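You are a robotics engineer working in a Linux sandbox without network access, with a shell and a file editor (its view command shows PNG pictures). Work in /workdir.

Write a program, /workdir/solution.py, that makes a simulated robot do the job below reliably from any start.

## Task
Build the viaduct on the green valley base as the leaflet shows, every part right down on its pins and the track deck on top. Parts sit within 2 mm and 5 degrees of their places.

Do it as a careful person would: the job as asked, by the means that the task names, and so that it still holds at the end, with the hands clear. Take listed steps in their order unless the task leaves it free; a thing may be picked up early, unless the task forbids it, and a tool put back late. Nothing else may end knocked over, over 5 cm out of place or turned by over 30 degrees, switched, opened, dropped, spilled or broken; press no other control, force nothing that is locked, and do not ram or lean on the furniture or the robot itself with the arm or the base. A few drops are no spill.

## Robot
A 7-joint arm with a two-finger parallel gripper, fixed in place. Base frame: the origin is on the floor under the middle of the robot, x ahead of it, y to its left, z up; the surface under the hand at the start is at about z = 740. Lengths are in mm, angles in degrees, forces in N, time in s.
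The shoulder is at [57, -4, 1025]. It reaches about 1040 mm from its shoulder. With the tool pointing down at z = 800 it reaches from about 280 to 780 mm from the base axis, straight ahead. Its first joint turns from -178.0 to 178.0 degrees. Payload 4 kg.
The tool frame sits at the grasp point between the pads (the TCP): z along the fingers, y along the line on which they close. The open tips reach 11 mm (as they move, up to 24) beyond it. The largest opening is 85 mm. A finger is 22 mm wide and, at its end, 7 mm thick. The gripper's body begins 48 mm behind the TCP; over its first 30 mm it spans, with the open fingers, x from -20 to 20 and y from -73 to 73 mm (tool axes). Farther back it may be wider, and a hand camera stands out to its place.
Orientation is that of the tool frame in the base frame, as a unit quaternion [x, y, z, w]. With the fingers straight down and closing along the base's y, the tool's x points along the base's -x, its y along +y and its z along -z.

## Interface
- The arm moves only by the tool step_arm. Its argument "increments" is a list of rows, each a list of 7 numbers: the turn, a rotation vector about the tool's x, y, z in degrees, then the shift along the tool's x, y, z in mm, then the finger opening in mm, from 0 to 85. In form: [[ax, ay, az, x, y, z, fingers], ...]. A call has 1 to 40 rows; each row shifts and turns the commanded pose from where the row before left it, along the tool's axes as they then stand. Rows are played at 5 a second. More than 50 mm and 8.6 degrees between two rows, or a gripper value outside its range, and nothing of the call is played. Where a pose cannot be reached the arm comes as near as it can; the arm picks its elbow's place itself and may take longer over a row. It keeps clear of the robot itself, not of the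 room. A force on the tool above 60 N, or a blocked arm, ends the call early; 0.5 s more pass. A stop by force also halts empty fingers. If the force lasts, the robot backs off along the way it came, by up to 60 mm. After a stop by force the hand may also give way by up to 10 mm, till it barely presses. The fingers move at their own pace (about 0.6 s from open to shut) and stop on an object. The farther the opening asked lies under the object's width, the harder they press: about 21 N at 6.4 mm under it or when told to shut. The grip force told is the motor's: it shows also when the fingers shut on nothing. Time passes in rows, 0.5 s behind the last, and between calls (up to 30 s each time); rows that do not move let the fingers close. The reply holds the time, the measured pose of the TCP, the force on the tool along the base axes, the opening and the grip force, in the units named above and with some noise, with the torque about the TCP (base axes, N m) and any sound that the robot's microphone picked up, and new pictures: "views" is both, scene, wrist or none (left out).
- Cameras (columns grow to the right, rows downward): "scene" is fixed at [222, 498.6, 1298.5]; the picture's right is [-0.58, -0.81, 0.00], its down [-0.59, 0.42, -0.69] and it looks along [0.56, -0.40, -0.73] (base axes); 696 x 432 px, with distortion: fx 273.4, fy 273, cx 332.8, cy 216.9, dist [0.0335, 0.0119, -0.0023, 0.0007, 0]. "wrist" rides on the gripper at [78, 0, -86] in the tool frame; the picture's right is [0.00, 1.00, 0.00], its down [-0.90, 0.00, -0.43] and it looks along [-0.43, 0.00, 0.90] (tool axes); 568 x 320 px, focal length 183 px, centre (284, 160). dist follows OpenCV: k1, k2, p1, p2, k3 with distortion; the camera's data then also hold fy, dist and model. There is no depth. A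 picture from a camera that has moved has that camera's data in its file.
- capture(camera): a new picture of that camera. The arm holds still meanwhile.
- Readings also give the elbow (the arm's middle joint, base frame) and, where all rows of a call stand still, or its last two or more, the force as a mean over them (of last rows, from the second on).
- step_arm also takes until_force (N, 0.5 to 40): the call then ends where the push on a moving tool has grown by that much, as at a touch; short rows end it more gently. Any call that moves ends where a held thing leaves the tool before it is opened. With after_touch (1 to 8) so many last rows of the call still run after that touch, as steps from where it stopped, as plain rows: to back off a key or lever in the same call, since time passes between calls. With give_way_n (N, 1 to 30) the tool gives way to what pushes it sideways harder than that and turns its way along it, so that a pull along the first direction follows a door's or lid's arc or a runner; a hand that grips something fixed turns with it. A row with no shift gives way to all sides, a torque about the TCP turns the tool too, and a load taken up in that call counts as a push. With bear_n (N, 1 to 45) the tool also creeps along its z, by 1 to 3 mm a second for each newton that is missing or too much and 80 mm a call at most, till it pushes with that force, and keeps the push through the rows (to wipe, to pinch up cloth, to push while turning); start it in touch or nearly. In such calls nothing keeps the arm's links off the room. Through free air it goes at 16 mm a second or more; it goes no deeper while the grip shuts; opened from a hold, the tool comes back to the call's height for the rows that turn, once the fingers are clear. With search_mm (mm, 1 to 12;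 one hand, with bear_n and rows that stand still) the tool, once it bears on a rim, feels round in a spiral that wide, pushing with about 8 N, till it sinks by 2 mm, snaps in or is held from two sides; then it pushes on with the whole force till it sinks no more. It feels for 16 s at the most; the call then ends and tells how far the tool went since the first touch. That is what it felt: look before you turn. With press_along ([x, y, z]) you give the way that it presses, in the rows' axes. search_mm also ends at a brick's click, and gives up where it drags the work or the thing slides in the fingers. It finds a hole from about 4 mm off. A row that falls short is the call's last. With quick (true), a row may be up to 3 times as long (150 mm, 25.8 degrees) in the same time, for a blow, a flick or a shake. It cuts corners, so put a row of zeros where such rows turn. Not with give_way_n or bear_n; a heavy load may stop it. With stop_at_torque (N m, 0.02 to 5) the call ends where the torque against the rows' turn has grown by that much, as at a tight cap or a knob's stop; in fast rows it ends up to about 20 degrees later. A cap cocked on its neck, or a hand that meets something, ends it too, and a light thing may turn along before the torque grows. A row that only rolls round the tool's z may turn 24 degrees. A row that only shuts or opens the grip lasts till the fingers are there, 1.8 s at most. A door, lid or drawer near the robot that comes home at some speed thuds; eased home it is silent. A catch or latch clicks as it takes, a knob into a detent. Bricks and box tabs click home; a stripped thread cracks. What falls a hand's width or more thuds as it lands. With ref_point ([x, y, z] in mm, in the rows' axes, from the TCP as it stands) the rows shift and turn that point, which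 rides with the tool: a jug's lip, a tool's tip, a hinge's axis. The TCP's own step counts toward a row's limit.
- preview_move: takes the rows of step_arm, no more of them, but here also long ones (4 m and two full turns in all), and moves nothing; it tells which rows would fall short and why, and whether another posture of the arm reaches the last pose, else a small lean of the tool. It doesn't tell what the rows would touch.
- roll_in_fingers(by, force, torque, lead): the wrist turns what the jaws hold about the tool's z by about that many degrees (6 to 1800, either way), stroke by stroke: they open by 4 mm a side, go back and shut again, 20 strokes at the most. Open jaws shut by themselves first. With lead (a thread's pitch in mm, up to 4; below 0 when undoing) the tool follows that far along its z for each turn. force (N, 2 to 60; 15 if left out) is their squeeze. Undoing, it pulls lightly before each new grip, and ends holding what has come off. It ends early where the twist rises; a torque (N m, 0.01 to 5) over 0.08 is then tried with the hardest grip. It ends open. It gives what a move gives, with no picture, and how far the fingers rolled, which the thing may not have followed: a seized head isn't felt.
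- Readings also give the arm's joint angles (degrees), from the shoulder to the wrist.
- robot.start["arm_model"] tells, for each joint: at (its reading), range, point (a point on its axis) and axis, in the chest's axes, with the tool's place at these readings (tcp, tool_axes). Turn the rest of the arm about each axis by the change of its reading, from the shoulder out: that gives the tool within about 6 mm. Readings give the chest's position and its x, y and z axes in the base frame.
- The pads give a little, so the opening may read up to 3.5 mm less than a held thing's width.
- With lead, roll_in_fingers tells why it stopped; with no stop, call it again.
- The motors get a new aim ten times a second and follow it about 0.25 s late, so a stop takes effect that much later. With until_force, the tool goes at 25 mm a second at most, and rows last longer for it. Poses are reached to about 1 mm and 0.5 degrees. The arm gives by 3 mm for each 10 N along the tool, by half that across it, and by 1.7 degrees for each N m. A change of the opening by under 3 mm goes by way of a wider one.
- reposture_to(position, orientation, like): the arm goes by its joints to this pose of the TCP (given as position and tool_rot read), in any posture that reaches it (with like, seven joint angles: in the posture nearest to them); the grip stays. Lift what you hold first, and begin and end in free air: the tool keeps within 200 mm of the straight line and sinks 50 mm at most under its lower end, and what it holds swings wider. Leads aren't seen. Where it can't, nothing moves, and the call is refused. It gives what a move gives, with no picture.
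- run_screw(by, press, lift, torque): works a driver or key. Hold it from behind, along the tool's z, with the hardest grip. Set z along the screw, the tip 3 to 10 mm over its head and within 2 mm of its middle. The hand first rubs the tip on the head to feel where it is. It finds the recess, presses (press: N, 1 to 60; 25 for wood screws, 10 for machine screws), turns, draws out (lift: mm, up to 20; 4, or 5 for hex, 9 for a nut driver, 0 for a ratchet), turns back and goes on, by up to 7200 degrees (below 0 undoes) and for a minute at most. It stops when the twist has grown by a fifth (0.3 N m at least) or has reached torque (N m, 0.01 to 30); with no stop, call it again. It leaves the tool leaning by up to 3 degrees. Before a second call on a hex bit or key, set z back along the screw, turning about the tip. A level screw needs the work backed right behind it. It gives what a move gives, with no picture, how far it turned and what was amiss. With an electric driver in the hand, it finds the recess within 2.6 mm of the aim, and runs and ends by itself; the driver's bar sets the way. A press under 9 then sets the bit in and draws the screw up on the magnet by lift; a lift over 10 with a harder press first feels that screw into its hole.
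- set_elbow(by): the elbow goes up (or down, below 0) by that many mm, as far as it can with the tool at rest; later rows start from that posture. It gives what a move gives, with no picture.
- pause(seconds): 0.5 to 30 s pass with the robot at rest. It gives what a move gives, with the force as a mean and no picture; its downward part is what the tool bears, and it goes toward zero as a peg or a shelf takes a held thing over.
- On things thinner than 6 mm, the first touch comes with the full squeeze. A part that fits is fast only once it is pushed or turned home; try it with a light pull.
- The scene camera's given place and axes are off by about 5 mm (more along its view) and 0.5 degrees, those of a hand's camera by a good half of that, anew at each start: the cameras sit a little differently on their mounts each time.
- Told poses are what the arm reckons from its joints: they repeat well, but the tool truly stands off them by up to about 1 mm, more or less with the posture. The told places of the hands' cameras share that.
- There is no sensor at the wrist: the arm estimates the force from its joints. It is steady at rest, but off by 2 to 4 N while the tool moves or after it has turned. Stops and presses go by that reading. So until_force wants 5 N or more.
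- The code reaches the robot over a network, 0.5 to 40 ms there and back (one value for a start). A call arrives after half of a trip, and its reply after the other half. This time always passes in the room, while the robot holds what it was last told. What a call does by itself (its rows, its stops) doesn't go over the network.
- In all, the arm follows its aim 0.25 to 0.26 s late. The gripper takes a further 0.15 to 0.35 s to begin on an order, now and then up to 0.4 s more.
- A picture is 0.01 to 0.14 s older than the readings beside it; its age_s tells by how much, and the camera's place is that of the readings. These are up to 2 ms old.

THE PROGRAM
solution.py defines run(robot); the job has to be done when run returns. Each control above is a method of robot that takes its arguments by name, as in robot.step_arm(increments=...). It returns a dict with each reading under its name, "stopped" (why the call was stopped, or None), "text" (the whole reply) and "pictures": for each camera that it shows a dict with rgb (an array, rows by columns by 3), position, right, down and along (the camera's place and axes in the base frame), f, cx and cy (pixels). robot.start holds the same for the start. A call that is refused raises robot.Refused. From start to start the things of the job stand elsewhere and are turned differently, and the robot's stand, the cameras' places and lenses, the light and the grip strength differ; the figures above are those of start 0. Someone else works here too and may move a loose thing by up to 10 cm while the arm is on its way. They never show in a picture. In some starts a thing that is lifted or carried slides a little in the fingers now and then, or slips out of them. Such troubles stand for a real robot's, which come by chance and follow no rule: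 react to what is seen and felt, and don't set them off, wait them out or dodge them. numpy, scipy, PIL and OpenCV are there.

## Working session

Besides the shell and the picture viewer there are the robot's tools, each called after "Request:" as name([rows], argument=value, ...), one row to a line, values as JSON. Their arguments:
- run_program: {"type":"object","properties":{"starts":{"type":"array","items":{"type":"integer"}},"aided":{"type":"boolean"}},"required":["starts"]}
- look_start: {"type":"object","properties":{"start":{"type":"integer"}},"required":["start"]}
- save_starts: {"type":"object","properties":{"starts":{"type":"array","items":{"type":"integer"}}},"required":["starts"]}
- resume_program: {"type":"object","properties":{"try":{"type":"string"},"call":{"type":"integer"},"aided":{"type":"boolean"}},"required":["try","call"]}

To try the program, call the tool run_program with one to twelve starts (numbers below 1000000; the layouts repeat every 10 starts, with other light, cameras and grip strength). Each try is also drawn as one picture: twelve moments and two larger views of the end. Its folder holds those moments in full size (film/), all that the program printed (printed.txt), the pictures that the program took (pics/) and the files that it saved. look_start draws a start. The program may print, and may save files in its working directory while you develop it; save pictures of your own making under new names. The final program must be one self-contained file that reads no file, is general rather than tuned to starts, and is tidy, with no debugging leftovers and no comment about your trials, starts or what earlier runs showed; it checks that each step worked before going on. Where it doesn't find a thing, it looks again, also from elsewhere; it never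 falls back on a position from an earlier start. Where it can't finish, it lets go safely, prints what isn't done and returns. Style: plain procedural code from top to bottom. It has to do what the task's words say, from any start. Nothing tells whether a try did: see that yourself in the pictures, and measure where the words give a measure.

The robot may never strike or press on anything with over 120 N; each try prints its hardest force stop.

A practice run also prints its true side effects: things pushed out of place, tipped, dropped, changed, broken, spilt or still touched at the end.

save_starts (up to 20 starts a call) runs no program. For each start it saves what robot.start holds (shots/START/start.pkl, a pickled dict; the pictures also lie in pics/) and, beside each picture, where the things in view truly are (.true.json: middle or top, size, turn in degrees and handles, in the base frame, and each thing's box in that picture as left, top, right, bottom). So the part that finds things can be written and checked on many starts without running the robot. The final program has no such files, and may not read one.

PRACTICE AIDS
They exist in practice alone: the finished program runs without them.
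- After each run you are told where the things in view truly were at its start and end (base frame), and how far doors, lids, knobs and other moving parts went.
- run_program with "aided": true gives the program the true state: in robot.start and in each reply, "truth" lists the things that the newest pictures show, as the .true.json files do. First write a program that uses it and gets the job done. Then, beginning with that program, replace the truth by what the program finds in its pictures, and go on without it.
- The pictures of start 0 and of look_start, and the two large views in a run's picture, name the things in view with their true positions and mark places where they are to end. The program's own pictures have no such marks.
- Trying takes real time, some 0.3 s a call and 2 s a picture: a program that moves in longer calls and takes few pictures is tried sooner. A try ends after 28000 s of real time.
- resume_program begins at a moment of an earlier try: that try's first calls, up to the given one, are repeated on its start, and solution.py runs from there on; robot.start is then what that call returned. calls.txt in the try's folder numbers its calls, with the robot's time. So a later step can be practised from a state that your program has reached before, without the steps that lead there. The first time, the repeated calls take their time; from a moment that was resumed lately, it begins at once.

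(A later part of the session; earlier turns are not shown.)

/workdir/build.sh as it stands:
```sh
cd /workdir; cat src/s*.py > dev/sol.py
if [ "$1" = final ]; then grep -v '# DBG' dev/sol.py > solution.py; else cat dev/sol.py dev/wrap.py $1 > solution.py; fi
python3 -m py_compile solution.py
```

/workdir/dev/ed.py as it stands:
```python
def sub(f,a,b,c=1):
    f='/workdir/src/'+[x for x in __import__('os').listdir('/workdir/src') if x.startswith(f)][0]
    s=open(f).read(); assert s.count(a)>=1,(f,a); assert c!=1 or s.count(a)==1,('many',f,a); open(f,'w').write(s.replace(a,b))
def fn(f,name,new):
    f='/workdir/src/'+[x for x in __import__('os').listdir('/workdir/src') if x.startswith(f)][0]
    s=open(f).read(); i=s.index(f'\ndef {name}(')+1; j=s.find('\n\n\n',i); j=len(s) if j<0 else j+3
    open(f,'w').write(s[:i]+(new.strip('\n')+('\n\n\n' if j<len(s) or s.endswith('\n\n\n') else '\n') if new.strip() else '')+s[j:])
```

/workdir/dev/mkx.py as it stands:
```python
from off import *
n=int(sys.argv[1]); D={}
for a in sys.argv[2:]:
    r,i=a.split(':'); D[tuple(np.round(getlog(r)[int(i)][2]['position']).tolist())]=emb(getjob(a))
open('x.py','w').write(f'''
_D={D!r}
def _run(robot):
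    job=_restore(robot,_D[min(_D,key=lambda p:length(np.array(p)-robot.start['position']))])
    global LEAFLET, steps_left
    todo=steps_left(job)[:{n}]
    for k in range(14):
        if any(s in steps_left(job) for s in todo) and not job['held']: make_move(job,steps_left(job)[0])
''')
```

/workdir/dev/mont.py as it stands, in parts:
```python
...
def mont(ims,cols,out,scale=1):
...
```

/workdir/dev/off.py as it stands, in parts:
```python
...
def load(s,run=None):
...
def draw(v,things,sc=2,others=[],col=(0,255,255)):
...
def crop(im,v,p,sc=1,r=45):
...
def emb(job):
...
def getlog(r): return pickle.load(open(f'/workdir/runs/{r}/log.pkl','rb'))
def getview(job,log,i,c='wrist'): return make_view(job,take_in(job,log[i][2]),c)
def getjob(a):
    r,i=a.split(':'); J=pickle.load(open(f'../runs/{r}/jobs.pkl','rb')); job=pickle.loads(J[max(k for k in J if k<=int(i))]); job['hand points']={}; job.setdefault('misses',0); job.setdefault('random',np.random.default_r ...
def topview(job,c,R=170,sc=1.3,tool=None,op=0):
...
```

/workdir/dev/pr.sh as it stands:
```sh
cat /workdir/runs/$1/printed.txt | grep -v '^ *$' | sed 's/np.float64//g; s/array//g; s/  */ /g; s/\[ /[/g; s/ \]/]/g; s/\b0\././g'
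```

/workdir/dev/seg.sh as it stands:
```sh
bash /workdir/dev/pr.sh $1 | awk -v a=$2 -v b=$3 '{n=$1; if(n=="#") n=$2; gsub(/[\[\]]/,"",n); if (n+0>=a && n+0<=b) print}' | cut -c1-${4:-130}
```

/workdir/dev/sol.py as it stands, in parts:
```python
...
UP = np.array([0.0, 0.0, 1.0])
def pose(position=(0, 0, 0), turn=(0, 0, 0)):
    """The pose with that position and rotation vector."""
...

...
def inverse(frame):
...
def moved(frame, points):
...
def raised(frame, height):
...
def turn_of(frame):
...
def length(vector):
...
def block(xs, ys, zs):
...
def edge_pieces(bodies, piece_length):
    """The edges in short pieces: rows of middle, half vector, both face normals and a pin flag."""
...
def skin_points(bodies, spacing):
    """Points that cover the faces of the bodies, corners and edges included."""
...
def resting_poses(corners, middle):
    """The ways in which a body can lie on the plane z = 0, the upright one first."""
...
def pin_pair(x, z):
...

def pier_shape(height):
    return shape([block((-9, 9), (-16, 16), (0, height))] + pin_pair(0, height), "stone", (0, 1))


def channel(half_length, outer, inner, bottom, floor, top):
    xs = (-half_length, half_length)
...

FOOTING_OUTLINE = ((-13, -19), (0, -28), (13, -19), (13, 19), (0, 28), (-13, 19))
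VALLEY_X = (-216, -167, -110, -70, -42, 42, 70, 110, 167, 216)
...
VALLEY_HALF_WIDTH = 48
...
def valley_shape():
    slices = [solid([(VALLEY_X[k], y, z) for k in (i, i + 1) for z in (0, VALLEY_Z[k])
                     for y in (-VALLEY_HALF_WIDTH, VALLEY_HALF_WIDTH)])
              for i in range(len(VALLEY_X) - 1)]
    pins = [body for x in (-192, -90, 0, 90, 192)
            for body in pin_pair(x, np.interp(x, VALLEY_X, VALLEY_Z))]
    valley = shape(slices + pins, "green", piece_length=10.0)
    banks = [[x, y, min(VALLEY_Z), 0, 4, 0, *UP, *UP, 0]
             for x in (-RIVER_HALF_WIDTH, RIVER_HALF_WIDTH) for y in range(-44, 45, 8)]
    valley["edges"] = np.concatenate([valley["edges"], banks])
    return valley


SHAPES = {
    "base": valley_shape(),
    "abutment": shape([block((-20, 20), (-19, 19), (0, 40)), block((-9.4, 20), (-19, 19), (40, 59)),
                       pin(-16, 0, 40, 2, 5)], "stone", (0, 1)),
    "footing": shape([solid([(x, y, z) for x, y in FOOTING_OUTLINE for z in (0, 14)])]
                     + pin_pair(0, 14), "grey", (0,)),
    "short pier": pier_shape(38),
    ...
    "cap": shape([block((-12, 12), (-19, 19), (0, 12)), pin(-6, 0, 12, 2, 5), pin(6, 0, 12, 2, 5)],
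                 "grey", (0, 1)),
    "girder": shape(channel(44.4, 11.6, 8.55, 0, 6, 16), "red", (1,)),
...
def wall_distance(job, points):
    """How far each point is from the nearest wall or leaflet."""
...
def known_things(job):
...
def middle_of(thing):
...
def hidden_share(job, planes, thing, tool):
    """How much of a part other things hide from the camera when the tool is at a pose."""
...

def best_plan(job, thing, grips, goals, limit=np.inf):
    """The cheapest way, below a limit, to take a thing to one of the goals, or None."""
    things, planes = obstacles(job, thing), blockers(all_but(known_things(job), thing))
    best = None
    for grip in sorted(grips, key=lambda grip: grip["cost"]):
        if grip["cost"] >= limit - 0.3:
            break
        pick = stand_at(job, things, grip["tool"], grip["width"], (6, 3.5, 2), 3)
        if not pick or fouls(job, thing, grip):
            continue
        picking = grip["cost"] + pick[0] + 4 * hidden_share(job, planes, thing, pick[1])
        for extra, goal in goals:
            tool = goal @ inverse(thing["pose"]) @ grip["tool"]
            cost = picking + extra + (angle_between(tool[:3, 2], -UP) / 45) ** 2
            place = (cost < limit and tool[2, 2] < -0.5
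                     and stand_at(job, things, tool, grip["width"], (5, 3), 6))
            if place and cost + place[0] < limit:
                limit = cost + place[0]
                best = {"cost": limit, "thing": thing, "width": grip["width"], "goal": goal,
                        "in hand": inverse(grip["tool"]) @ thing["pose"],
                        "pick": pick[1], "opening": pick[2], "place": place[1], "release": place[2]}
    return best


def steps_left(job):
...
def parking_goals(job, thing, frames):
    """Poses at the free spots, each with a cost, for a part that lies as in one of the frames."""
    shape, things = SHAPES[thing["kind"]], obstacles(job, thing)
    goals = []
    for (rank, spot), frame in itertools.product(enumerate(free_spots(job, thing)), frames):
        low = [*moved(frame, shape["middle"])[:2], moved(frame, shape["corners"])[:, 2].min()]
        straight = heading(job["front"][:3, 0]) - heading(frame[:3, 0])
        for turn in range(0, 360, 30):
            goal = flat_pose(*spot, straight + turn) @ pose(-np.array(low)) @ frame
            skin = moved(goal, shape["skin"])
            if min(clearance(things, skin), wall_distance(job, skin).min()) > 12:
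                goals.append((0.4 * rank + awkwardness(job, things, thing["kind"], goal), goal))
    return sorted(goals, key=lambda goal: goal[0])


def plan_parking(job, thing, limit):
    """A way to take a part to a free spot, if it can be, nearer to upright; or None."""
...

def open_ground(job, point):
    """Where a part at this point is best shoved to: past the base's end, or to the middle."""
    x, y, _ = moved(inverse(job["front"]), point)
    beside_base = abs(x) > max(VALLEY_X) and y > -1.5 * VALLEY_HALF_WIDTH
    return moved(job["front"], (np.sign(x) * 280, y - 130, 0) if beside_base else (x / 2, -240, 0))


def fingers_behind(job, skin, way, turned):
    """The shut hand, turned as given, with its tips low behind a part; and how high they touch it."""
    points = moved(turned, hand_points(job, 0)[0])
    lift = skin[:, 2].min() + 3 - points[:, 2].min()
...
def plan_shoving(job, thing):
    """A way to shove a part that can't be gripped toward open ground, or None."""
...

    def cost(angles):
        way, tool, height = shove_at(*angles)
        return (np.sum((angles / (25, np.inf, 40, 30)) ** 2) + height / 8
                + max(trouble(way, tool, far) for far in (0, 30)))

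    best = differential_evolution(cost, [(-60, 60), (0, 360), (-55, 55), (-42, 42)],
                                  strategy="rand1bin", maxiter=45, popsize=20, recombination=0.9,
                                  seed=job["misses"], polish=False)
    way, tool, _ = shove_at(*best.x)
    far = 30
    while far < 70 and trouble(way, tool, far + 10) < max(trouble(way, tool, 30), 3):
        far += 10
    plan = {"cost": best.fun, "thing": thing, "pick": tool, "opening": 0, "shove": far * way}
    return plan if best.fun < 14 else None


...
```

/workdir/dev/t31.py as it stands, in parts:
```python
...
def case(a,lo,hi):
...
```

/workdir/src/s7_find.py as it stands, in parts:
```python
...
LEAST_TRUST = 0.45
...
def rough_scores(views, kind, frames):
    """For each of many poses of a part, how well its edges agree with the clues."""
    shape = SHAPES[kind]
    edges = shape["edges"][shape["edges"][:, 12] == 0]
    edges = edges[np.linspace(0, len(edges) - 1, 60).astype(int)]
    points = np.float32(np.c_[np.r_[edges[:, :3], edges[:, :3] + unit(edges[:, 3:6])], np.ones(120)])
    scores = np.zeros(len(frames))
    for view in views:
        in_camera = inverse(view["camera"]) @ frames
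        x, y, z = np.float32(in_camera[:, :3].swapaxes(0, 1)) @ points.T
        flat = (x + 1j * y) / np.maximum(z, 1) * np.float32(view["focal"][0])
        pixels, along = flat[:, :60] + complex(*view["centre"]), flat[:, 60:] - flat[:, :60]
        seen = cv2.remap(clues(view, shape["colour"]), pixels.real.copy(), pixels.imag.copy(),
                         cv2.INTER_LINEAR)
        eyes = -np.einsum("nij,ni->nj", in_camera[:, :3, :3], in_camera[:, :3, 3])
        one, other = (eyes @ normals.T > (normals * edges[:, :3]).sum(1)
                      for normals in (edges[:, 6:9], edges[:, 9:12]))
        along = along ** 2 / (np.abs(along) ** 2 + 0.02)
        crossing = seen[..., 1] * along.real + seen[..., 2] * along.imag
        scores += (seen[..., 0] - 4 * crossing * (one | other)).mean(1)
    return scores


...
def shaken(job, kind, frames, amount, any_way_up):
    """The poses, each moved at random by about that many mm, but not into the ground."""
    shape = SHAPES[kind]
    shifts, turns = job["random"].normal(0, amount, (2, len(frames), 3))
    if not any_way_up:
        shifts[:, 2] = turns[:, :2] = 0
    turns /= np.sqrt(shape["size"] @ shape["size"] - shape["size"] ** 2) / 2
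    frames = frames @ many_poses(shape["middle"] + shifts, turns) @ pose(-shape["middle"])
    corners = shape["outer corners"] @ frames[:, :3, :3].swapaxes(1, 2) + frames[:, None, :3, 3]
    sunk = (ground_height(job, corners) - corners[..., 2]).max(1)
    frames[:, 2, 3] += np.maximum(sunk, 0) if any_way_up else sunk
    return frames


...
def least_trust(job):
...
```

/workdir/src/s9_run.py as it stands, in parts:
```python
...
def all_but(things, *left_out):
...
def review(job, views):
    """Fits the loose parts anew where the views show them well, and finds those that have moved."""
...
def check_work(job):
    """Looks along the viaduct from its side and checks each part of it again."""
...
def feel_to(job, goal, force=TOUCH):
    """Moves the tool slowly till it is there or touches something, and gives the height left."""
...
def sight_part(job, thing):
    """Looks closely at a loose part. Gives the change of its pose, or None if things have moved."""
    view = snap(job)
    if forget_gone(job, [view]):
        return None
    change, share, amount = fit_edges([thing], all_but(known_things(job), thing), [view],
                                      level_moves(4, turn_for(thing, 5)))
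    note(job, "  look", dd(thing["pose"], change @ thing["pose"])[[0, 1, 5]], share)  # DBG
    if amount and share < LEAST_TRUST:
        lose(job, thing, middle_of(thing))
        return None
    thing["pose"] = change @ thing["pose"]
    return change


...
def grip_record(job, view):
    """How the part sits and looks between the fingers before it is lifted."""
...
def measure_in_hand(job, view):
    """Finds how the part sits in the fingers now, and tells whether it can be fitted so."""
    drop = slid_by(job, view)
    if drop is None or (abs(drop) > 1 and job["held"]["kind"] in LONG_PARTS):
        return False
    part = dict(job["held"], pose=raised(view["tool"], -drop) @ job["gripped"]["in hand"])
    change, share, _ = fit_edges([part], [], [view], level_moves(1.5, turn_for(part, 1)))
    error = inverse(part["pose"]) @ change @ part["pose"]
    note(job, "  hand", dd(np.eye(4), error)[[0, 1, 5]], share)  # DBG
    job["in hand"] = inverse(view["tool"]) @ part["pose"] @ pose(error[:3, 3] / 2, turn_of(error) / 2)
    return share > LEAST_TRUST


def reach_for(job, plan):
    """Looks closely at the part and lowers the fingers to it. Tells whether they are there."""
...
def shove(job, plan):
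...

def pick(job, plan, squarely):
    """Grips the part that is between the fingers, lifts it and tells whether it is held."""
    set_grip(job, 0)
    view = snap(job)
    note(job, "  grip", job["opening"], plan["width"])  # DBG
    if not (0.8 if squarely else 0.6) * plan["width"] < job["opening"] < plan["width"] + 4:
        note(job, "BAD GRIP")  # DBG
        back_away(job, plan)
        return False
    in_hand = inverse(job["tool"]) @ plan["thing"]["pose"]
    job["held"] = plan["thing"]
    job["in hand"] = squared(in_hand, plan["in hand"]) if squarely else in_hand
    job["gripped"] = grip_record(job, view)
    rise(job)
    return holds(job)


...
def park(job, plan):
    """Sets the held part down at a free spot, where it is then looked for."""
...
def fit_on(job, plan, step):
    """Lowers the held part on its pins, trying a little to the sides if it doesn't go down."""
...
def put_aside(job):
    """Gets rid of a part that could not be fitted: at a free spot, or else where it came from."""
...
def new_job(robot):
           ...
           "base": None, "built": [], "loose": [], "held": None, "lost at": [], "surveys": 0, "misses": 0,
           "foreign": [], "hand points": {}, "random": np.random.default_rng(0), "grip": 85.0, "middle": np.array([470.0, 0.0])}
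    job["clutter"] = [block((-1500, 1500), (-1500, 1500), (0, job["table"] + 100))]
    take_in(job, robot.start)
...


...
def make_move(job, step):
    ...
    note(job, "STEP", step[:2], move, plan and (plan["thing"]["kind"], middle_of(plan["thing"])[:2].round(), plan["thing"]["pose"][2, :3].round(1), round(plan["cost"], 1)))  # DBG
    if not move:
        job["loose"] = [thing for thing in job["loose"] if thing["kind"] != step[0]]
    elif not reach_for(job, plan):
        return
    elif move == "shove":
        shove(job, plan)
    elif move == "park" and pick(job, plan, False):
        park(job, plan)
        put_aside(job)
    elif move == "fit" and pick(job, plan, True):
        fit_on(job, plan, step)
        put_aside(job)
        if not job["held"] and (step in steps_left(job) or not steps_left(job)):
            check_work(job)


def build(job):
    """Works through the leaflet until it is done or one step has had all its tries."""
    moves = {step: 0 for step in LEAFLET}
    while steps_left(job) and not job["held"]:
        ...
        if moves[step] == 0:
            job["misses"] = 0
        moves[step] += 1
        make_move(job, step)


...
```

View /workdir/tmp/a.png

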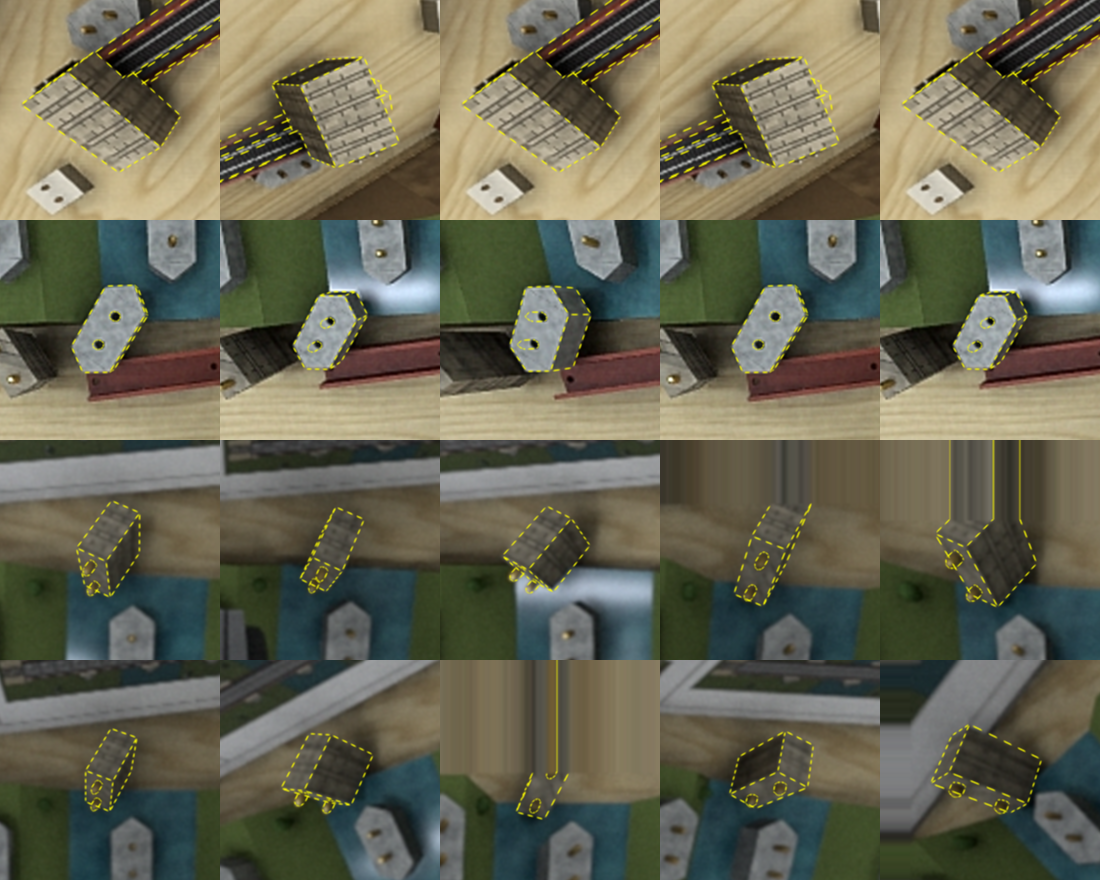

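```bash
cd /workdir/dev && export OMP_NUM_THREADS=1 && bash seg.sh 017_start46 840 880 120 | grep -E 'search|survey|STEP'; bash seg.sh 017_start47 140 400 120 | grep -E 'DROP|search|survey|STEP'; cat > t35.py <<'E'
from t31 import *
ims=[]
for a,k in (('017_start45:788','girder'),('017_start46:880','girder'),('017_start47:200','abutment'),('017_start41:353','short pier')):
    job=getjob(a)
    if k=='short pier': job,views=case(a,314,325); review(job,views)
    t=[x for x in job['loose'] if x['kind']==k][-1]; print(a,middle_of(t),t['pose'][2,:3],len(job['built']))
    job.pop('dbg',0); job.pop('reply',0); pickle.dump((job,t),open(f'../tmp/behind_{len(ims)}.pkl','wb'))
    ims.append(topview(job,middle_of(t),R=130))
mont(ims,4,'../tmp/a.png',1)
E
python3 t35.py
```

```text
[171] surveyed 14 ['abutment'] [('deck', ([563.43, -27.36, 748.3]), ([., ., 1.]), (.64))]
[171] STEP ('abutment', 190) None None
[200] surveyed 14 [] [('abutment', ([840.8 , -170.26, 758.8]), ([., -1., .]), (.46))]
[200] STEP ('abutment', 190) shove ('cap', ([770., -255.]), ([., ., 1.]), (1.6))
[221] searched 5 [] [('cap', ([737.37, -240.54, 745.8]), ([., ., 1.]), (.78))]
[221] STEP ('abutment', 190) shove ('cap', ([737., -241.]), ([., ., 1.]), (4.1))
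[242] searched 5 [] [('cap', ([674.65, -239.38, 745.8]), ([., ., 1.]), (.79))]
[242] STEP ('abutment', 190) None None
[271] surveyed 14 ['abutment'] [('cap', ([674.65, -239.38, 745.8]), ([., ., 1.]), (.79))]
[271] STEP ('abutment', 190) None None
[300] surveyed 14 ['abutment'] [('cap', ([674.65, -239.38, 745.8]), ([., ., 1.]), (.79))]
[300] STEP ('abutment', 190) None None
[329] surveyed 14 ['abutment'] [('cap', ([674.65, -239.38, 745.8]), ([., ., 1.]), (.79))]
[329] STEP ('abutment', 190) None None
[358] surveyed 14 ['abutment'] [('cap', ([674.65, -239.38, 745.8]), ([., ., 1.]), (.79))]
[358] STEP ('abutment', 190) None None
[387] surveyed 14 ['abutment'] [('cap', ([674.65, -239.38, 745.8]), ([., ., 1.]), (.79))]
[387] STEP ('abutment', 190) None None
017_start45:788 [852.87   2.66 751.4 ] [0. 1. 0.] 14
017_start46:880 [689.53 195.7  748.2 ] [0. 0. 1.] 14
017_start47:200 [ 840.8  -170.26  758.8 ] [ 0. -1.  0.] 1
017_start41:353 [779.07  56.71 763.92] [0.2  0.87 0.44] 5
```

View /workdir/tmp/a.png

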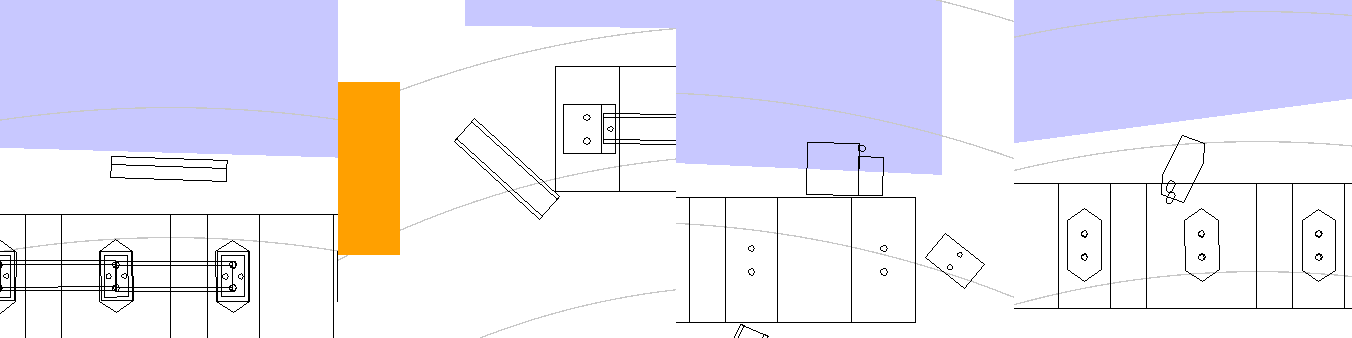

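```bash
cd /workdir/dev && export OMP_NUM_THREADS=1 && bash seg.sh 017_start46 840 900 120 | grep -E 'search|survey|STEP'; sed -i 's/017_start46:880/017_start46:900/' t35.py; python3 t35.py; cat > t36.py <<'E'
from t31 import *
for i in sys.argv[1:]:
    job,t=pickle.load(open(f'../tmp/behind_{i}.pkl','rb')); ims=[]
    for f in (lambda:plan_parking(job,t,np.inf),lambda:plan_shoving(job,t)):
        t0=time.time(); p=f(); print(i,round(time.time()-t0),p and (round(p['cost'],1),p['pick'][:3,2],p['pick'][:3,1],p.get('width'),p.get('shove')),flush=True)
        ims.append(topview(job,middle_of(t),R=130,tool=p and p['pick'],op=p['opening'] if p else 0))
    cv2.imwrite(f'../tmp/b{i}.png',np.vstack(ims))
E
python3 t36.py 0 1 > ../tmp/o1 2>&1 & python3 t36.py 2 3; wait; cat ../tmp/o1; python3 -c "
import cv2,numpy as np
cv2.imwrite('/workdir/tmp/a.png',np.hstack([cv2.imread(f'/workdir/tmp/b{i}.png') for i in range(4)]))"
```

```text
[887] searched 5 [] [('girder', ([783.41, 23.58, 748.2]), ([., ., 1.]), (.76))]
[887] STEP ('girder', 135) None None
017_start45:788 [852.87   2.66 751.4 ] [0. 1. 0.] 14
017_start46:900 [783.41  23.58 748.2 ] [0. 0. 1.] 14
017_start47:200 [ 840.8  -170.26  758.8 ] [ 0. -1.  0.] 1
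017_start41:353 [779.07  56.71 763.92] [0.2  0.87 0.44] 5
2 16 None
2 17 None
3 1 (np.float64(2.4), array([ 0.32, -0.33, -0.89]), array([-0.37, -0.91,  0.2 ]), np.float64(18.000000000000142), None)
3 18 None
0 1 None
0 19 None
1 4 None
1 20 None
```

View /workdir/tmp/a.png

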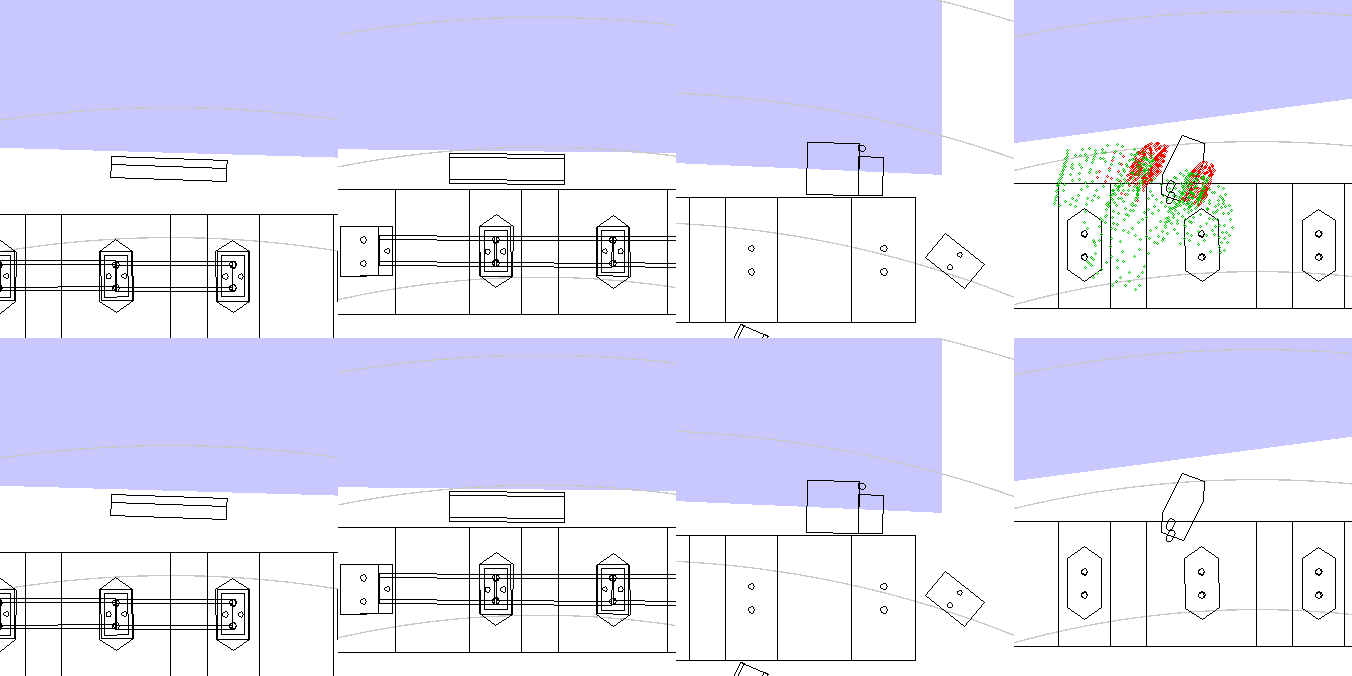

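```bash
cd /workdir/dev && export OMP_NUM_THREADS=1 && python3 - <<'E'
from t31 import *
job=getjob('017_start45:755'); log=getlog('017_start45')
for i in range(759,776):
    n,k,r=log[i]; print(i,n,r if isinstance(r,str) else (r['position'],r['gripper_width'],r['contact_force'],(r['stopped'] or '')[:30],r.get('heard')))
t=[x for x in job['loose'] if x['kind']=='girder']
mont([draw(getview(job,log,i),t,1) for i in (761,765)],2,'../tmp/a.png',1)
E
```

```text
759 reposture_to ([631.0, 45.1, 874.4], 35.7, [-0.2, 0.3, -1.2], '', None)
760 step_arm ([630.5, 44.0, 848.9], 35.7, [0.2, 1.8, 0.2], '', None)
761 step_arm ([630.4, 44.4, 849.2], 35.7, [0.4, 3.0, -0.1], '', None)
762 step_arm ([700.0, 18.7, 809.0], 35.7, [-0.8, -1.2, -1.2], '', None)
763 step_arm ([699.3, 18.5, 779.9], 35.7, [1.4, -1.2, 0.9], '', None)
764 step_arm ([699.2, 18.4, 779.9], 23.1, [2.1, -0.8, 0.2], '', None)
765 step_arm ([699.2, 18.4, 779.9], 23.1, [2.2, -0.6, 0.2], '', None)
766 step_arm ([699.4, 18.7, 791.8], 23.1, [0.7, -0.4, -0.8], '', None)
767 step_arm ([698.9, 18.5, 849.4], 23.1, [2.6, -0.5, -0.5], '', None)
768 step_arm ([698.6, 17.5, 924.1], 23.1, [1.6, -1.2, 0.1], '', None)
769 reposture_to ([699.1, 17.3, 924.6], 23.1, [1.7, 0.7, -0.1], '', None)
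770 step_arm ([699.9, 19.3, 865.0], 23.1, [2.0, -1.2, 1.3], '', None)
771 step_arm ([698.4, 17.9, 819.9], 23.1, [1.3, -1.3, 0.9], '', None)
772 step_arm ([699.5, 18.1, 780.1], 23.1, [0.2, 0.8, 1.6], '', None)
773 step_arm ([699.5, 18.1, 778.9], 32.9, [0.3, 0.6, -1.7], '', None)
774 step_arm ([699.1, 18.9, 790.9], 32.9, [0.8, 0.9, -2.3], '', None)
775 step_arm ([699.9, 18.6, 848.9], 32.9, [0.3, 0.6, 1.0], '', None)
```

View /workdir/tmp/a.png

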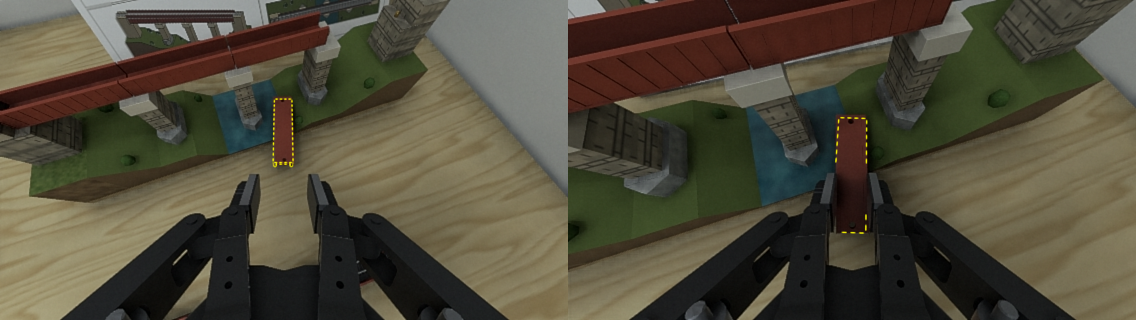

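```bash
cd /workdir/dev && export OMP_NUM_THREADS=1 && python3 t34.py a 017_start45:788:776:788:1 017_start46:887:876:887:1 017_start47:200:172:200:1; ls ../runs/017_start45 | head -20
```

```text
017_start45:788:776:788:1 ['girder'] 5
   6 s missing []
  + girder [725.68   9.82 760.09] [ 0.14 -0.05 -0.99] 0.87
  - girder [852.88   2.65 751.4 ] [ 0. -1.  0.] 0.71
017_start46:887:876:887:1 ['girder'] 4
   3 s missing []
  + girder [783.42  23.57 748.2 ] [0. 0. 1.] 0.76
017_start47:200:172:200:1 ['abutment'] 14
   14 s missing []
  + abutment [925.2  376.64 762.28] [-0.04  1.   -0.04] 0.67
  - abutment [248.32 432.07 769.68] [ 0.7  -0.69 -0.16] 0.38
  - abutment [ 230.63 -145.69  761.95] [-1.    0.07 -0.06] 0.4
  - abutment [ 840.91 -166.11  758.8 ] [ 0. -1.  0.] 0.4
  - abutment [ 844.33 -175.37  774.16] [ 0.1   0.86 -0.49] 0.42
calls.txt
film
film.png
jobs.pkl
log.pkl
pics
printed.txt
solution.py
```

View /workdir/tmp/a.png

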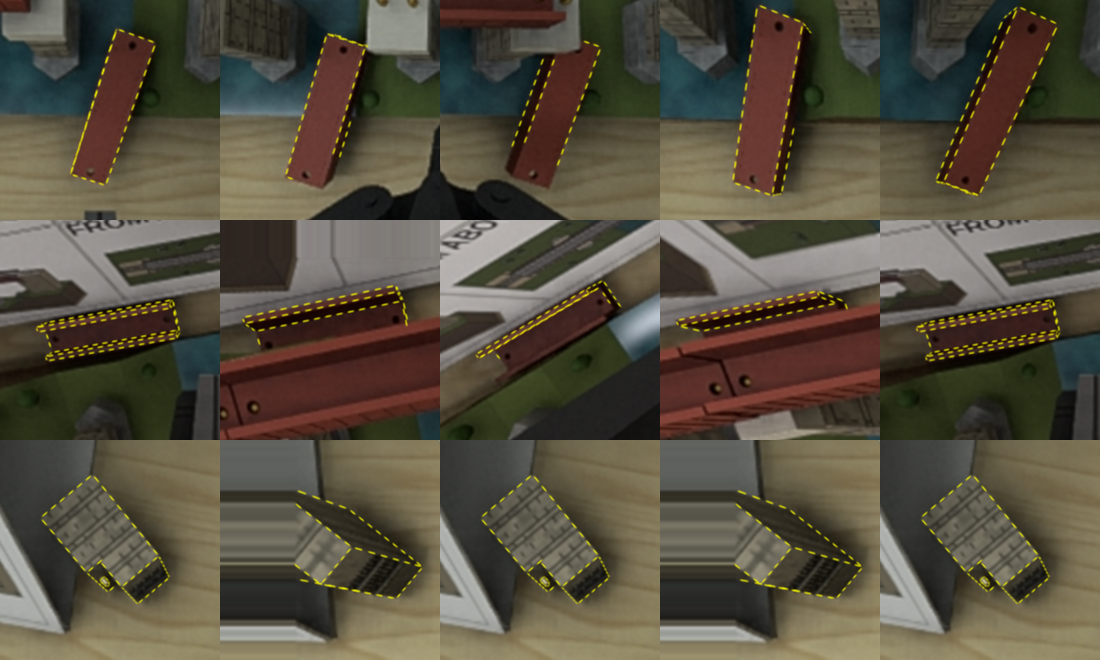

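```bash
cd /workdir/dev && export OMP_NUM_THREADS=1 && python3 - <<'E'
from t31 import *
job,views=case('017_start45:788',776,788); t=job['loose'][-1]; c=middle_of(t)
mont([crop(draw(v,[t],2,all_but(known_things(job),t)),v,c,2,60) for v in views],5,'../tmp/a.png',1)
print([x['kind'] for x in job['built']][-5:],[x['kind'] for x in job['loose']])
E
```

```text
['cap', 'cap', 'girder', 'girder', 'girder'] ['deck', 'girder']
```

View /workdir/tmp/a.png

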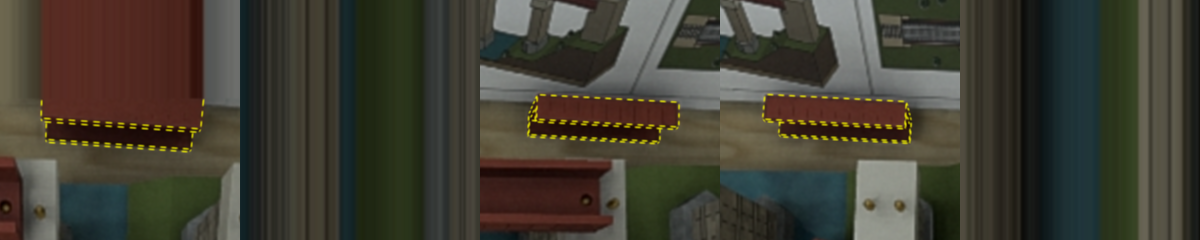

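```bash
cd /workdir/dev && export OMP_NUM_THREADS=1 && cat > e7.py <<'E'
from ed import *
fn('s1','shape','''
def hole_rims(places):
    """The edge pieces round the holes in a part's underside."""
    return [[x + 2.9 * np.cos(a), y + 2.9 * np.sin(a), 0, -1.2 * np.sin(a), 1.2 * np.cos(a), 0,
             *-UP, *-UP, 0] for x, y in places for a in np.arange(8) * np.pi / 4]


def shape(bodies, colour, grip_axes=(), marks=(), piece_length=7.0):
    """A part of the kit. Its origin is the middle of its underside; x runs along the viaduct."""
    bulk = np.concatenate([body["corners"] for body in bodies if not body["is_pin"]])
    corners = np.concatenate([body["corners"] for body in bodies])
    corners = corners[ConvexHull(corners).vertices]
    middle, edges = (bulk.min(0) + bulk.max(0)) / 2, edge_pieces(bodies, piece_length)
    return {"bodies": bodies, "colour": colour, "grip_axes": grip_axes, "corners": corners,
            "size": np.ptp(bulk, axis=0), "middle": middle, "rests": resting_poses(corners, middle),
            "edges": np.array([*edges, *marks]), "main edges": edges[edges[:, 12] == 0],
            "skin": skin_points(bodies, piece_length)}
''')
fn('s1','pier_shape','''
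def pier_shape(height):
    return shape([block((-9, 9), (-16, 16), (0, height))] + pin_pair(0, height), "stone", (0, 1),
                 HOLE_PAIR)
''')
sub('s1','FOOTING_OUTLINE = ','HOLE_PAIR = hole_rims(((0, -9), (0, 9)))\nFOOTING_OUTLINE = ')
sub('s1','''    valley = shape(slices + pins, "green", piece_length=10.0)
''','')
sub('s1','''    valley["edges"] = np.concatenate([valley["edges"], banks])
    return valley
''','''    return shape(slices + pins, "green", marks=banks, piece_length=10.0)
''')
sub('s1','"grey", (0,))','"grey", (0,), HOLE_PAIR)')
sub('s1','"grey", (0, 1))','"grey", (0, 1), HOLE_PAIR)')
sub('s7','''    edges = shape["edges"][shape["edges"][:, 12] == 0]
    edges = edges[np.linspace(0, len(edges) - 1, 60).astype(int)]
''','''    edges = shape["main edges"][np.linspace(0, len(shape["main edges"]) - 1, 60).astype(int)]
''')
sub('s7','shape["outer corners"]','shape["corners"]')
sub('s8','''def best_plan(''','''def times_tried(job, tool):
    """How often the hand has already stood much like this for the present step."""
    return sum(length((tool - other)[:3, 3]) < 25 and length(turn_of(inverse(other) @ tool)) < 25
               for other in job["tried"])


def best_plan(''')
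sub('s8','''        picking = grip["cost"] + pick[0] + 4 * hidden_share(job, planes, thing, pick[1])
''','''        picking = (grip["cost"] + pick[0] + 4 * hidden_share(job, planes, thing, pick[1])
                   + times_tried(job, pick[1]) ** 2)
''')
sub('s8','''+ height / 8
                + max''','''+ height / 8
                + times_tried(job, tool) ** 2 + max''')
sub('s8','seed=job["misses"]','seed=job["random"]')
fn('s8','open_ground','''
def open_ground(job, point):
    """Where a part at this point is best shoved to: along the base, past its end or to the middle."""
    x, y, _ = moved(inverse(job["front"]), point)
    if abs(x) < max(VALLEY_X) + 25 and y > VALLEY_HALF_WIDTH:
        ends = moved(job["front"], [(-300, y, 0), (300, y, 0)])
        return ends[(length(ends - point) - 2 * wall_distance(job, ends)).argmin()]
    beside_base = abs(x) > max(VALLEY_X) and y > -1.5 * VALLEY_HALF_WIDTH
    return moved(job["front"], (np.sign(x) * 280, y - 130, 0) if beside_base else (x / 2, -240, 0))
''')
sub('s9','''def pick(job''','''def draw_out(job):
    """Draws the held part out toward the robot if it lies under the girders."""
    corners = SHAPES[job["held"]["kind"]]["corners"]
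    x, y, z = moved(inverse(job["front"]) @ job["held"]["pose"], corners).T
    spanned = any(thing["kind"] == "girder" for thing in job["built"])
    if spanned and y.min() < 20 and y.max() > -20 and z.mean() < 80 and abs(x.mean()) < 170:
        feel_to(job, raised(job["tool"], 8))
        feel_to(job, pose(-(y.max() + 22) * job["front"][:3, 1]) @ job["tool"])


def pick(job''')
sub('s9','''    job["gripped"] = grip_record(job, view)
''','''    job["gripped"] = grip_record(job, view)
    draw_out(job)
''')
sub('s9','"foreign": [], ','"foreign": [], "tried": [], ')
sub('s9','            job["misses"] = 0\n','            job.update(misses=0, tried=[])\n')
s=open('../src/s9_run.py').read()
a=s.index('    if not move:\n'); b=s.index('\n\ndef build')
open('../src/s9_run.py','w').write(s[:a]+'''    if not move:
        job["loose"] = [thing for thing in job["loose"] if thing["kind"] != step[0]]
        job["misses"] += 1
        return
    job["tried"].append(plan["pick"])
    if not reach_for(job, plan):
        return
    if move == "shove":
        shove(job, plan)
    elif move == "park" and pick(job, plan, False):
        park(job, plan)
    elif move == "fit" and pick(job, plan, True):
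        fit_on(job, plan, step)
    put_aside(job)
    if job["built"] and not job["held"] and (step in steps_left(job) or not steps_left(job)):
        check_work(job)
'''+s[b:])
sub('s9','''    if amount and share < LEAST_TRUST:''','''    if amount and share < least_trust(job):''')
sub('s9','''    return share > LEAST_TRUST''','''    return share > least_trust(job)''')
E
python3 e7.py; bash ../build.sh; sed -i "s/job.setdefault('misses',0);/job.setdefault('misses',0); job.setdefault('tried',[]);/" off.py
python3 t34.py a 017_start44:346:315:326:1 017_start41:353:314:325; python3 t35.py >/dev/null;  python3 t36.py 0 > ../tmp/o1 2>&1 & python3 t36.py 1; wait; cat ../tmp/o1; grep 'STEP.*deck' ../runs/018_start58/printed.txt
```

```text
017_start44:346:315:326:1 ['footing'] 5
   3 s missing []
  + footing [665.74  79.94 767.58] [-0.04  0.12 -0.99] 0.85
017_start41:353:314:325 ['short pier'] 5
   6 s missing []
  + short pier [779.07  56.71 763.92] [0.2  0.87 0.44] 0.63
1 3 None
1 26 (np.float64(7.7), array([ 0.12, -0.06, -0.99]), array([ 0.08,  1.  , -0.05]), None, array([ 2.94, 29.86,  0.  ]))
0 2 None
0 23 (np.float64(10.7), array([ 0.23,  0.18, -0.96]), array([-0.21,  0.97,  0.13]), None, array([ 0.65, 29.99,  0.  ]))
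[321] STEP ('deck', 0) fit ('deck', array([542.,  42.]), array([0., 0., 1.]), np.float64(0.8))
```

```bash
cd /workdir/dev && export OMP_NUM_THREADS=1 && python3 - <<'E'
s=open('mkx.py').read()
s=s.replace("r,i=a.split(':'); D[tuple(np.round(getlog(r)[int(i)][2]['position']).tolist())]=emb(getjob(a))",
"""r,i,*k=a.split(':'); job=getjob(r+':'+i)
    if k: job['loose']=job['loose'][:-1]
    D[tuple(np.round(getlog(r)[int(i)][2]['position']).tolist())]=emb(job)""")
open('mkx.py','w').write(s)
E
python3 mkx.py 1 018_start56:141 018_start57:249 017_start40:406 017_start41:353 017_start44:346:1 017_start45:755 017_start46:887 && cd .. && bash build.sh dev/x.py
```

```text
(no output)
```

Request:
resume_program(try="018_start56", call=141)

```text
start 56: the program ran to its end; ended at 665 s after 128 calls; force stops 0; side effects: none; picture: runs/019_start56/film.png
truly, at the start (base frame, mm): stone abutment middle [795.0, -266.0, 771.0], turned 22.0 degrees; stone abutment middle [361.0, 102.0, 771.0], turned 108.0 degrees; pier footing middle [513.0, 265.0, 751.0], turned 58.0 degrees; short stone pier middle [318.0, -243.0, 763.0], turned -23.0 degrees; pier cap middle [704.0, -307.0, 748.0], turned -179.0 degrees; pier footing middle [433.0, 48.0, 751.0], turned -129.0 degrees; tall stone pier middle [371.0, -128.0, 775.0], turned -11.0 degrees; pier cap middle [582.0, 201.0, 748.0], turned 166.0 degrees; pier footing middle [594.0, 62.0, 751.0], turned 152.0 degrees; medium stone pier middle [644.0, -170.0, 769.0], turned -174.0 degrees; pier cap middle [449.0, -68.0, 748.0], turned 145.0 degrees; girder span middle [689.0, 196.0, 748.0], turned 47.0 degrees; girder span middle [602.0, -40.0, 748.0], turned 25.0 degrees; girder span middle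 [572.0, -227.0, 748.0], turned 121.0 degrees; girder span middle [424.0, -305.0, 748.0], turned 118.0 degrees; track deck middle [505.0, -63.0, 748.0], turned -90.0 degrees
truly, at the end (base frame, mm): stone abutment middle [720.0, 133.0, 831.0], turned 90.0 degrees; stone abutment middle [720.0, -247.0, 831.0], turned -90.0 degrees; pier footing middle [513.0, 265.0, 751.0], turned 58.0 degrees; short stone pier middle [318.0, -243.0, 763.0], turned -23.0 degrees; pier cap middle [704.0, -307.0, 748.0], turned -179.0 degrees; pier footing middle [433.0, 48.0, 751.0], turned -129.0 degrees; tall stone pier middle [371.0, -128.0, 775.0], turned -11.0 degrees; pier cap middle [582.0, 201.0, 748.0], turned 166.0 degrees; pier footing middle [595.0, 62.0, 751.0], turned 153.0 degrees; medium stone pier middle [644.0, -170.0, 769.0], turned -174.0 degrees; pier cap middle [449.0, -68.0, 748.0], turned 145.0 degrees; girder span middle [689.0, 196.0, 748.0], turned 47.0 degrees; girder span middle [602.0, -40.0, 748.0], turned 25.0 degrees; girder span middle [572.0, -227.0, 748.0], turned 121.0 degrees; girder span middle [424.0, -305.0, 748.0], turned 118.0 degrees; track deck middle [531.0, -77.0, 748.0], turned -101.0 degrees
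```

Request:
resume_program(try="018_start57", call=249)

```text
start 57: the program ran to its end; ended at 791 s after 124 calls; force stops 0; side effects: none; picture: runs/020_start57/film.png
truly, at the start (base frame, mm): stone abutment middle [463.0, 14.0, 771.0], turned 24.0 degrees; stone abutment middle [791.0, 287.0, 771.0], turned 57.0 degrees; pier footing middle [441.0, 160.0, 751.0], turned -89.0 degrees; short stone pier middle [538.0, -290.0, 763.0], turned 148.0 degrees; pier cap middle [507.0, -117.0, 748.0], turned -8.0 degrees; pier footing middle [429.0, 226.0, 751.0], turned 101.0 degrees; tall stone pier middle [422.0, -115.0, 775.0], turned -84.0 degrees; pier cap middle [663.0, -4.0, 748.0], turned 4.0 degrees; pier footing middle [631.0, 286.0, 751.0], turned 118.0 degrees; medium stone pier middle [638.0, -202.0, 769.0], turned -69.0 degrees; girder span middle [662.0, 99.0, 748.0], turned -102.0 degrees; girder span middle [719.0, 228.0, 748.0], turned 5.0 degrees; girder span middle [412.0, -211.0, 748.0], turned 17.0 degrees; girder span middle [676.0, -82.0, 748.0], turned 156.0 degrees; track deck middle [563.0, -27.0, 748.0], turned -88.0 degrees; concrete buffer stop middle [544.0, 398.0, 754.0], turned -2.0 degrees
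truly, at the end (base frame, mm): stone abutment middle [770.0, -197.0, 831.0], turned -90.0 degrees; stone abutment middle [770.0, 183.0, 831.0], turned 90.0 degrees; pier footing middle [770.0, 83.0, 787.0], turned -90.0 degrees; short stone pier middle [770.0, 83.0, 813.0], turned -90.0 degrees; pier cap middle [770.0, -7.0, 836.0], turned -90.0 degrees; pier footing middle [770.0, -7.0, 763.0], turned 90.0 degrees; tall stone pier middle [770.0, -7.0, 801.0], turned 90.0 degrees; pier cap middle [770.0, 83.0, 836.0], turned -90.0 degrees; pier footing middle [770.0, -97.0, 775.0], turned 90.0 degrees; medium stone pier middle [770.0, -98.0, 807.0], turned -90.0 degrees; pier cap middle [770.0, -98.0, 836.0], turned -90.0 degrees; girder span middle [662.0, 99.0, 748.0], turned -102.0 degrees; girder span middle [719.0, 228.0, 748.0], turned 5.0 degrees; girder span middle [412.0, -211.0, 748.0], turned 17.0 degrees; girder span middle [676.0, -82.0, 748.0], turned 156.0 degrees; track deck middle [563.0, -27.0, 748.0], turned -88.0 degrees
```

Request:
resume_program(try="017_start41", call=353)

```text
start 41: the program ran to its end; ended at 900 s after 89 calls; force stops 0; side effects: none; picture: runs/021_start41/film.png
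truly, at the start (base frame, mm): stone abutment middle [606.0, -172.0, 771.0], turned -38.0 degrees; stone abutment middle [616.0, 162.0, 771.0], turned -178.0 degrees; pier footing middle [399.0, 251.0, 751.0], turned -94.0 degrees; short stone pier middle [703.0, -209.0, 763.0], turned 86.0 degrees; pier cap middle [623.0, -101.0, 748.0], turned 10.0 degrees; pier footing middle [458.0, 359.0, 751.0], turned -129.0 degrees; tall stone pier middle [567.0, -234.0, 775.0], turned -102.0 degrees; pier cap middle [541.0, 410.0, 748.0], turned -175.0 degrees; pier footing middle [587.0, 36.0, 751.0], turned -118.0 degrees; medium stone pier middle [540.0, -110.0, 769.0], turned 94.0 degrees; pier cap middle [558.0, 103.0, 748.0], turned -62.0 degrees; girder span middle [364.0, 149.0, 748.0], turned 120.0 degrees; girder span middle [644.0, 276.0, 748.0], turned -128.0 degrees; girder span middle [402.0, -63.0, 748.0], turned 66.0 degrees; girder span middle [378.0, -197.0, 748.0], turned 60.0 degrees; track deck middle [492.0, 43.0, 748.0], turned -90.0 degrees
truly, at the end (base frame, mm): stone abutment middle [720.0, -147.0, 831.0], turned -89.0 degrees; stone abutment middle [720.0, 233.0, 831.0], turned 90.0 degrees; pier footing middle [720.0, -47.0, 775.0], turned 90.0 degrees; short stone pier middle [720.0, 133.0, 813.0], turned -90.0 degrees; pier cap middle [623.0, -101.0, 748.0], turned 10.0 degrees; pier footing middle [720.0, 43.0, 763.0], turned -89.0 degrees; tall stone pier middle [567.0, -234.0, 775.0], turned -102.0 degrees; pier cap middle [541.0, 410.0, 748.0], turned -175.0 degrees; pier footing middle [720.0, 133.0, 787.0], turned -90.0 degrees; medium stone pier middle [540.0, -110.0, 769.0], turned 94.0 degrees; pier cap middle [558.0, 103.0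, 748.0], turned -62.0 degrees; girder span middle [364.0, 149.0, 748.0], turned 120.0 degrees; girder span middle [644.0, 276.0, 748.0], turned -128.0 degrees; girder span middle [402.0, -63.0, 748.0], turned 66.0 degrees; girder span middle [378.0, -197.0, 748.0], turned 60.0 degrees; track deck middle [492.0, 43.0, 748.0], turned -90.0 degrees
```

Request:
resume_program(try="017_start46", call=887)

```text
start 46: the program ran to its end; ended at 2896 s after 421 calls; force stops 0; side effects: none; picture: runs/022_start46/film.png
truly, at the start (base frame, mm): stone abutment middle [795.0, -266.0, 771.0], turned 22.0 degrees; stone abutment middle [361.0, 102.0, 771.0], turned 108.0 degrees; pier footing middle [513.0, 265.0, 751.0], turned 58.0 degrees; short stone pier middle [318.0, -243.0, 763.0], turned -23.0 degrees; pier cap middle [704.0, -307.0, 748.0], turned -179.0 degrees; pier footing middle [433.0, 48.0, 751.0], turned -129.0 degrees; tall stone pier middle [371.0, -128.0, 775.0], turned -11.0 degrees; pier cap middle [582.0, 201.0, 748.0], turned 166.0 degrees; pier footing middle [594.0, 62.0, 751.0], turned 152.0 degrees; medium stone pier middle [644.0, -170.0, 769.0], turned -174.0 degrees; pier cap middle [449.0, -68.0, 748.0], turned 145.0 degrees; girder span middle [689.0, 196.0, 748.0], turned 47.0 degrees; girder span middle [602.0, -40.0, 748.0], turned 25.0 degrees; girder span middle [572.0, -227.0, 748.0], turned 121.0 degrees; girder span middle [424.0, -305.0, 748.0], turned 118.0 degrees; track deck middle [505.0, -63.0, 748.0], turned -90.0 degrees
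truly, at the end (base frame, mm): stone abutment middle [720.0, -247.0, 831.0], turned -91.0 degrees; stone abutment middle [720.0, 133.0, 831.0], turned 91.0 degrees; pier footing middle [720.0, -57.0, 763.0], turned 90.0 degrees; short stone pier middle [720.0, 33.0, 813.0], turned 90.0 degrees; pier cap middle [720.0, -57.0, 836.0], turned 90.0 degrees; pier footing middle [720.0, -147.0, 775.0], turned -90.0 degrees; tall stone pier middle [720.0, -57.0, 801.0], turned 90.0 degrees; pier cap middle [721.0, 33.0, 836.0], turned 90.0 degrees; pier footing middle [720.0, 33.0, 787.0], turned -90.0 degrees; medium stone pier middle [720.0, -147.0, 807.0], turned -90.0 degrees; pier cap middle [720.0, -147.0, 836.0], turned 90.0 degrees; girder span middle [783.0, 119.0, 748.0], turned -87.0 degrees; girder span middle [721.0, 78.0, 848.0], turned 90.0 degrees; girder span middle [720.0, -102.0, 848.0], turned -90.0 degrees; girder span middle [721.0, -12.0, 848.0], turned -90.0 degrees; track deck middle [505.0, -63.0, 748.0], turned -91.0 degrees
```

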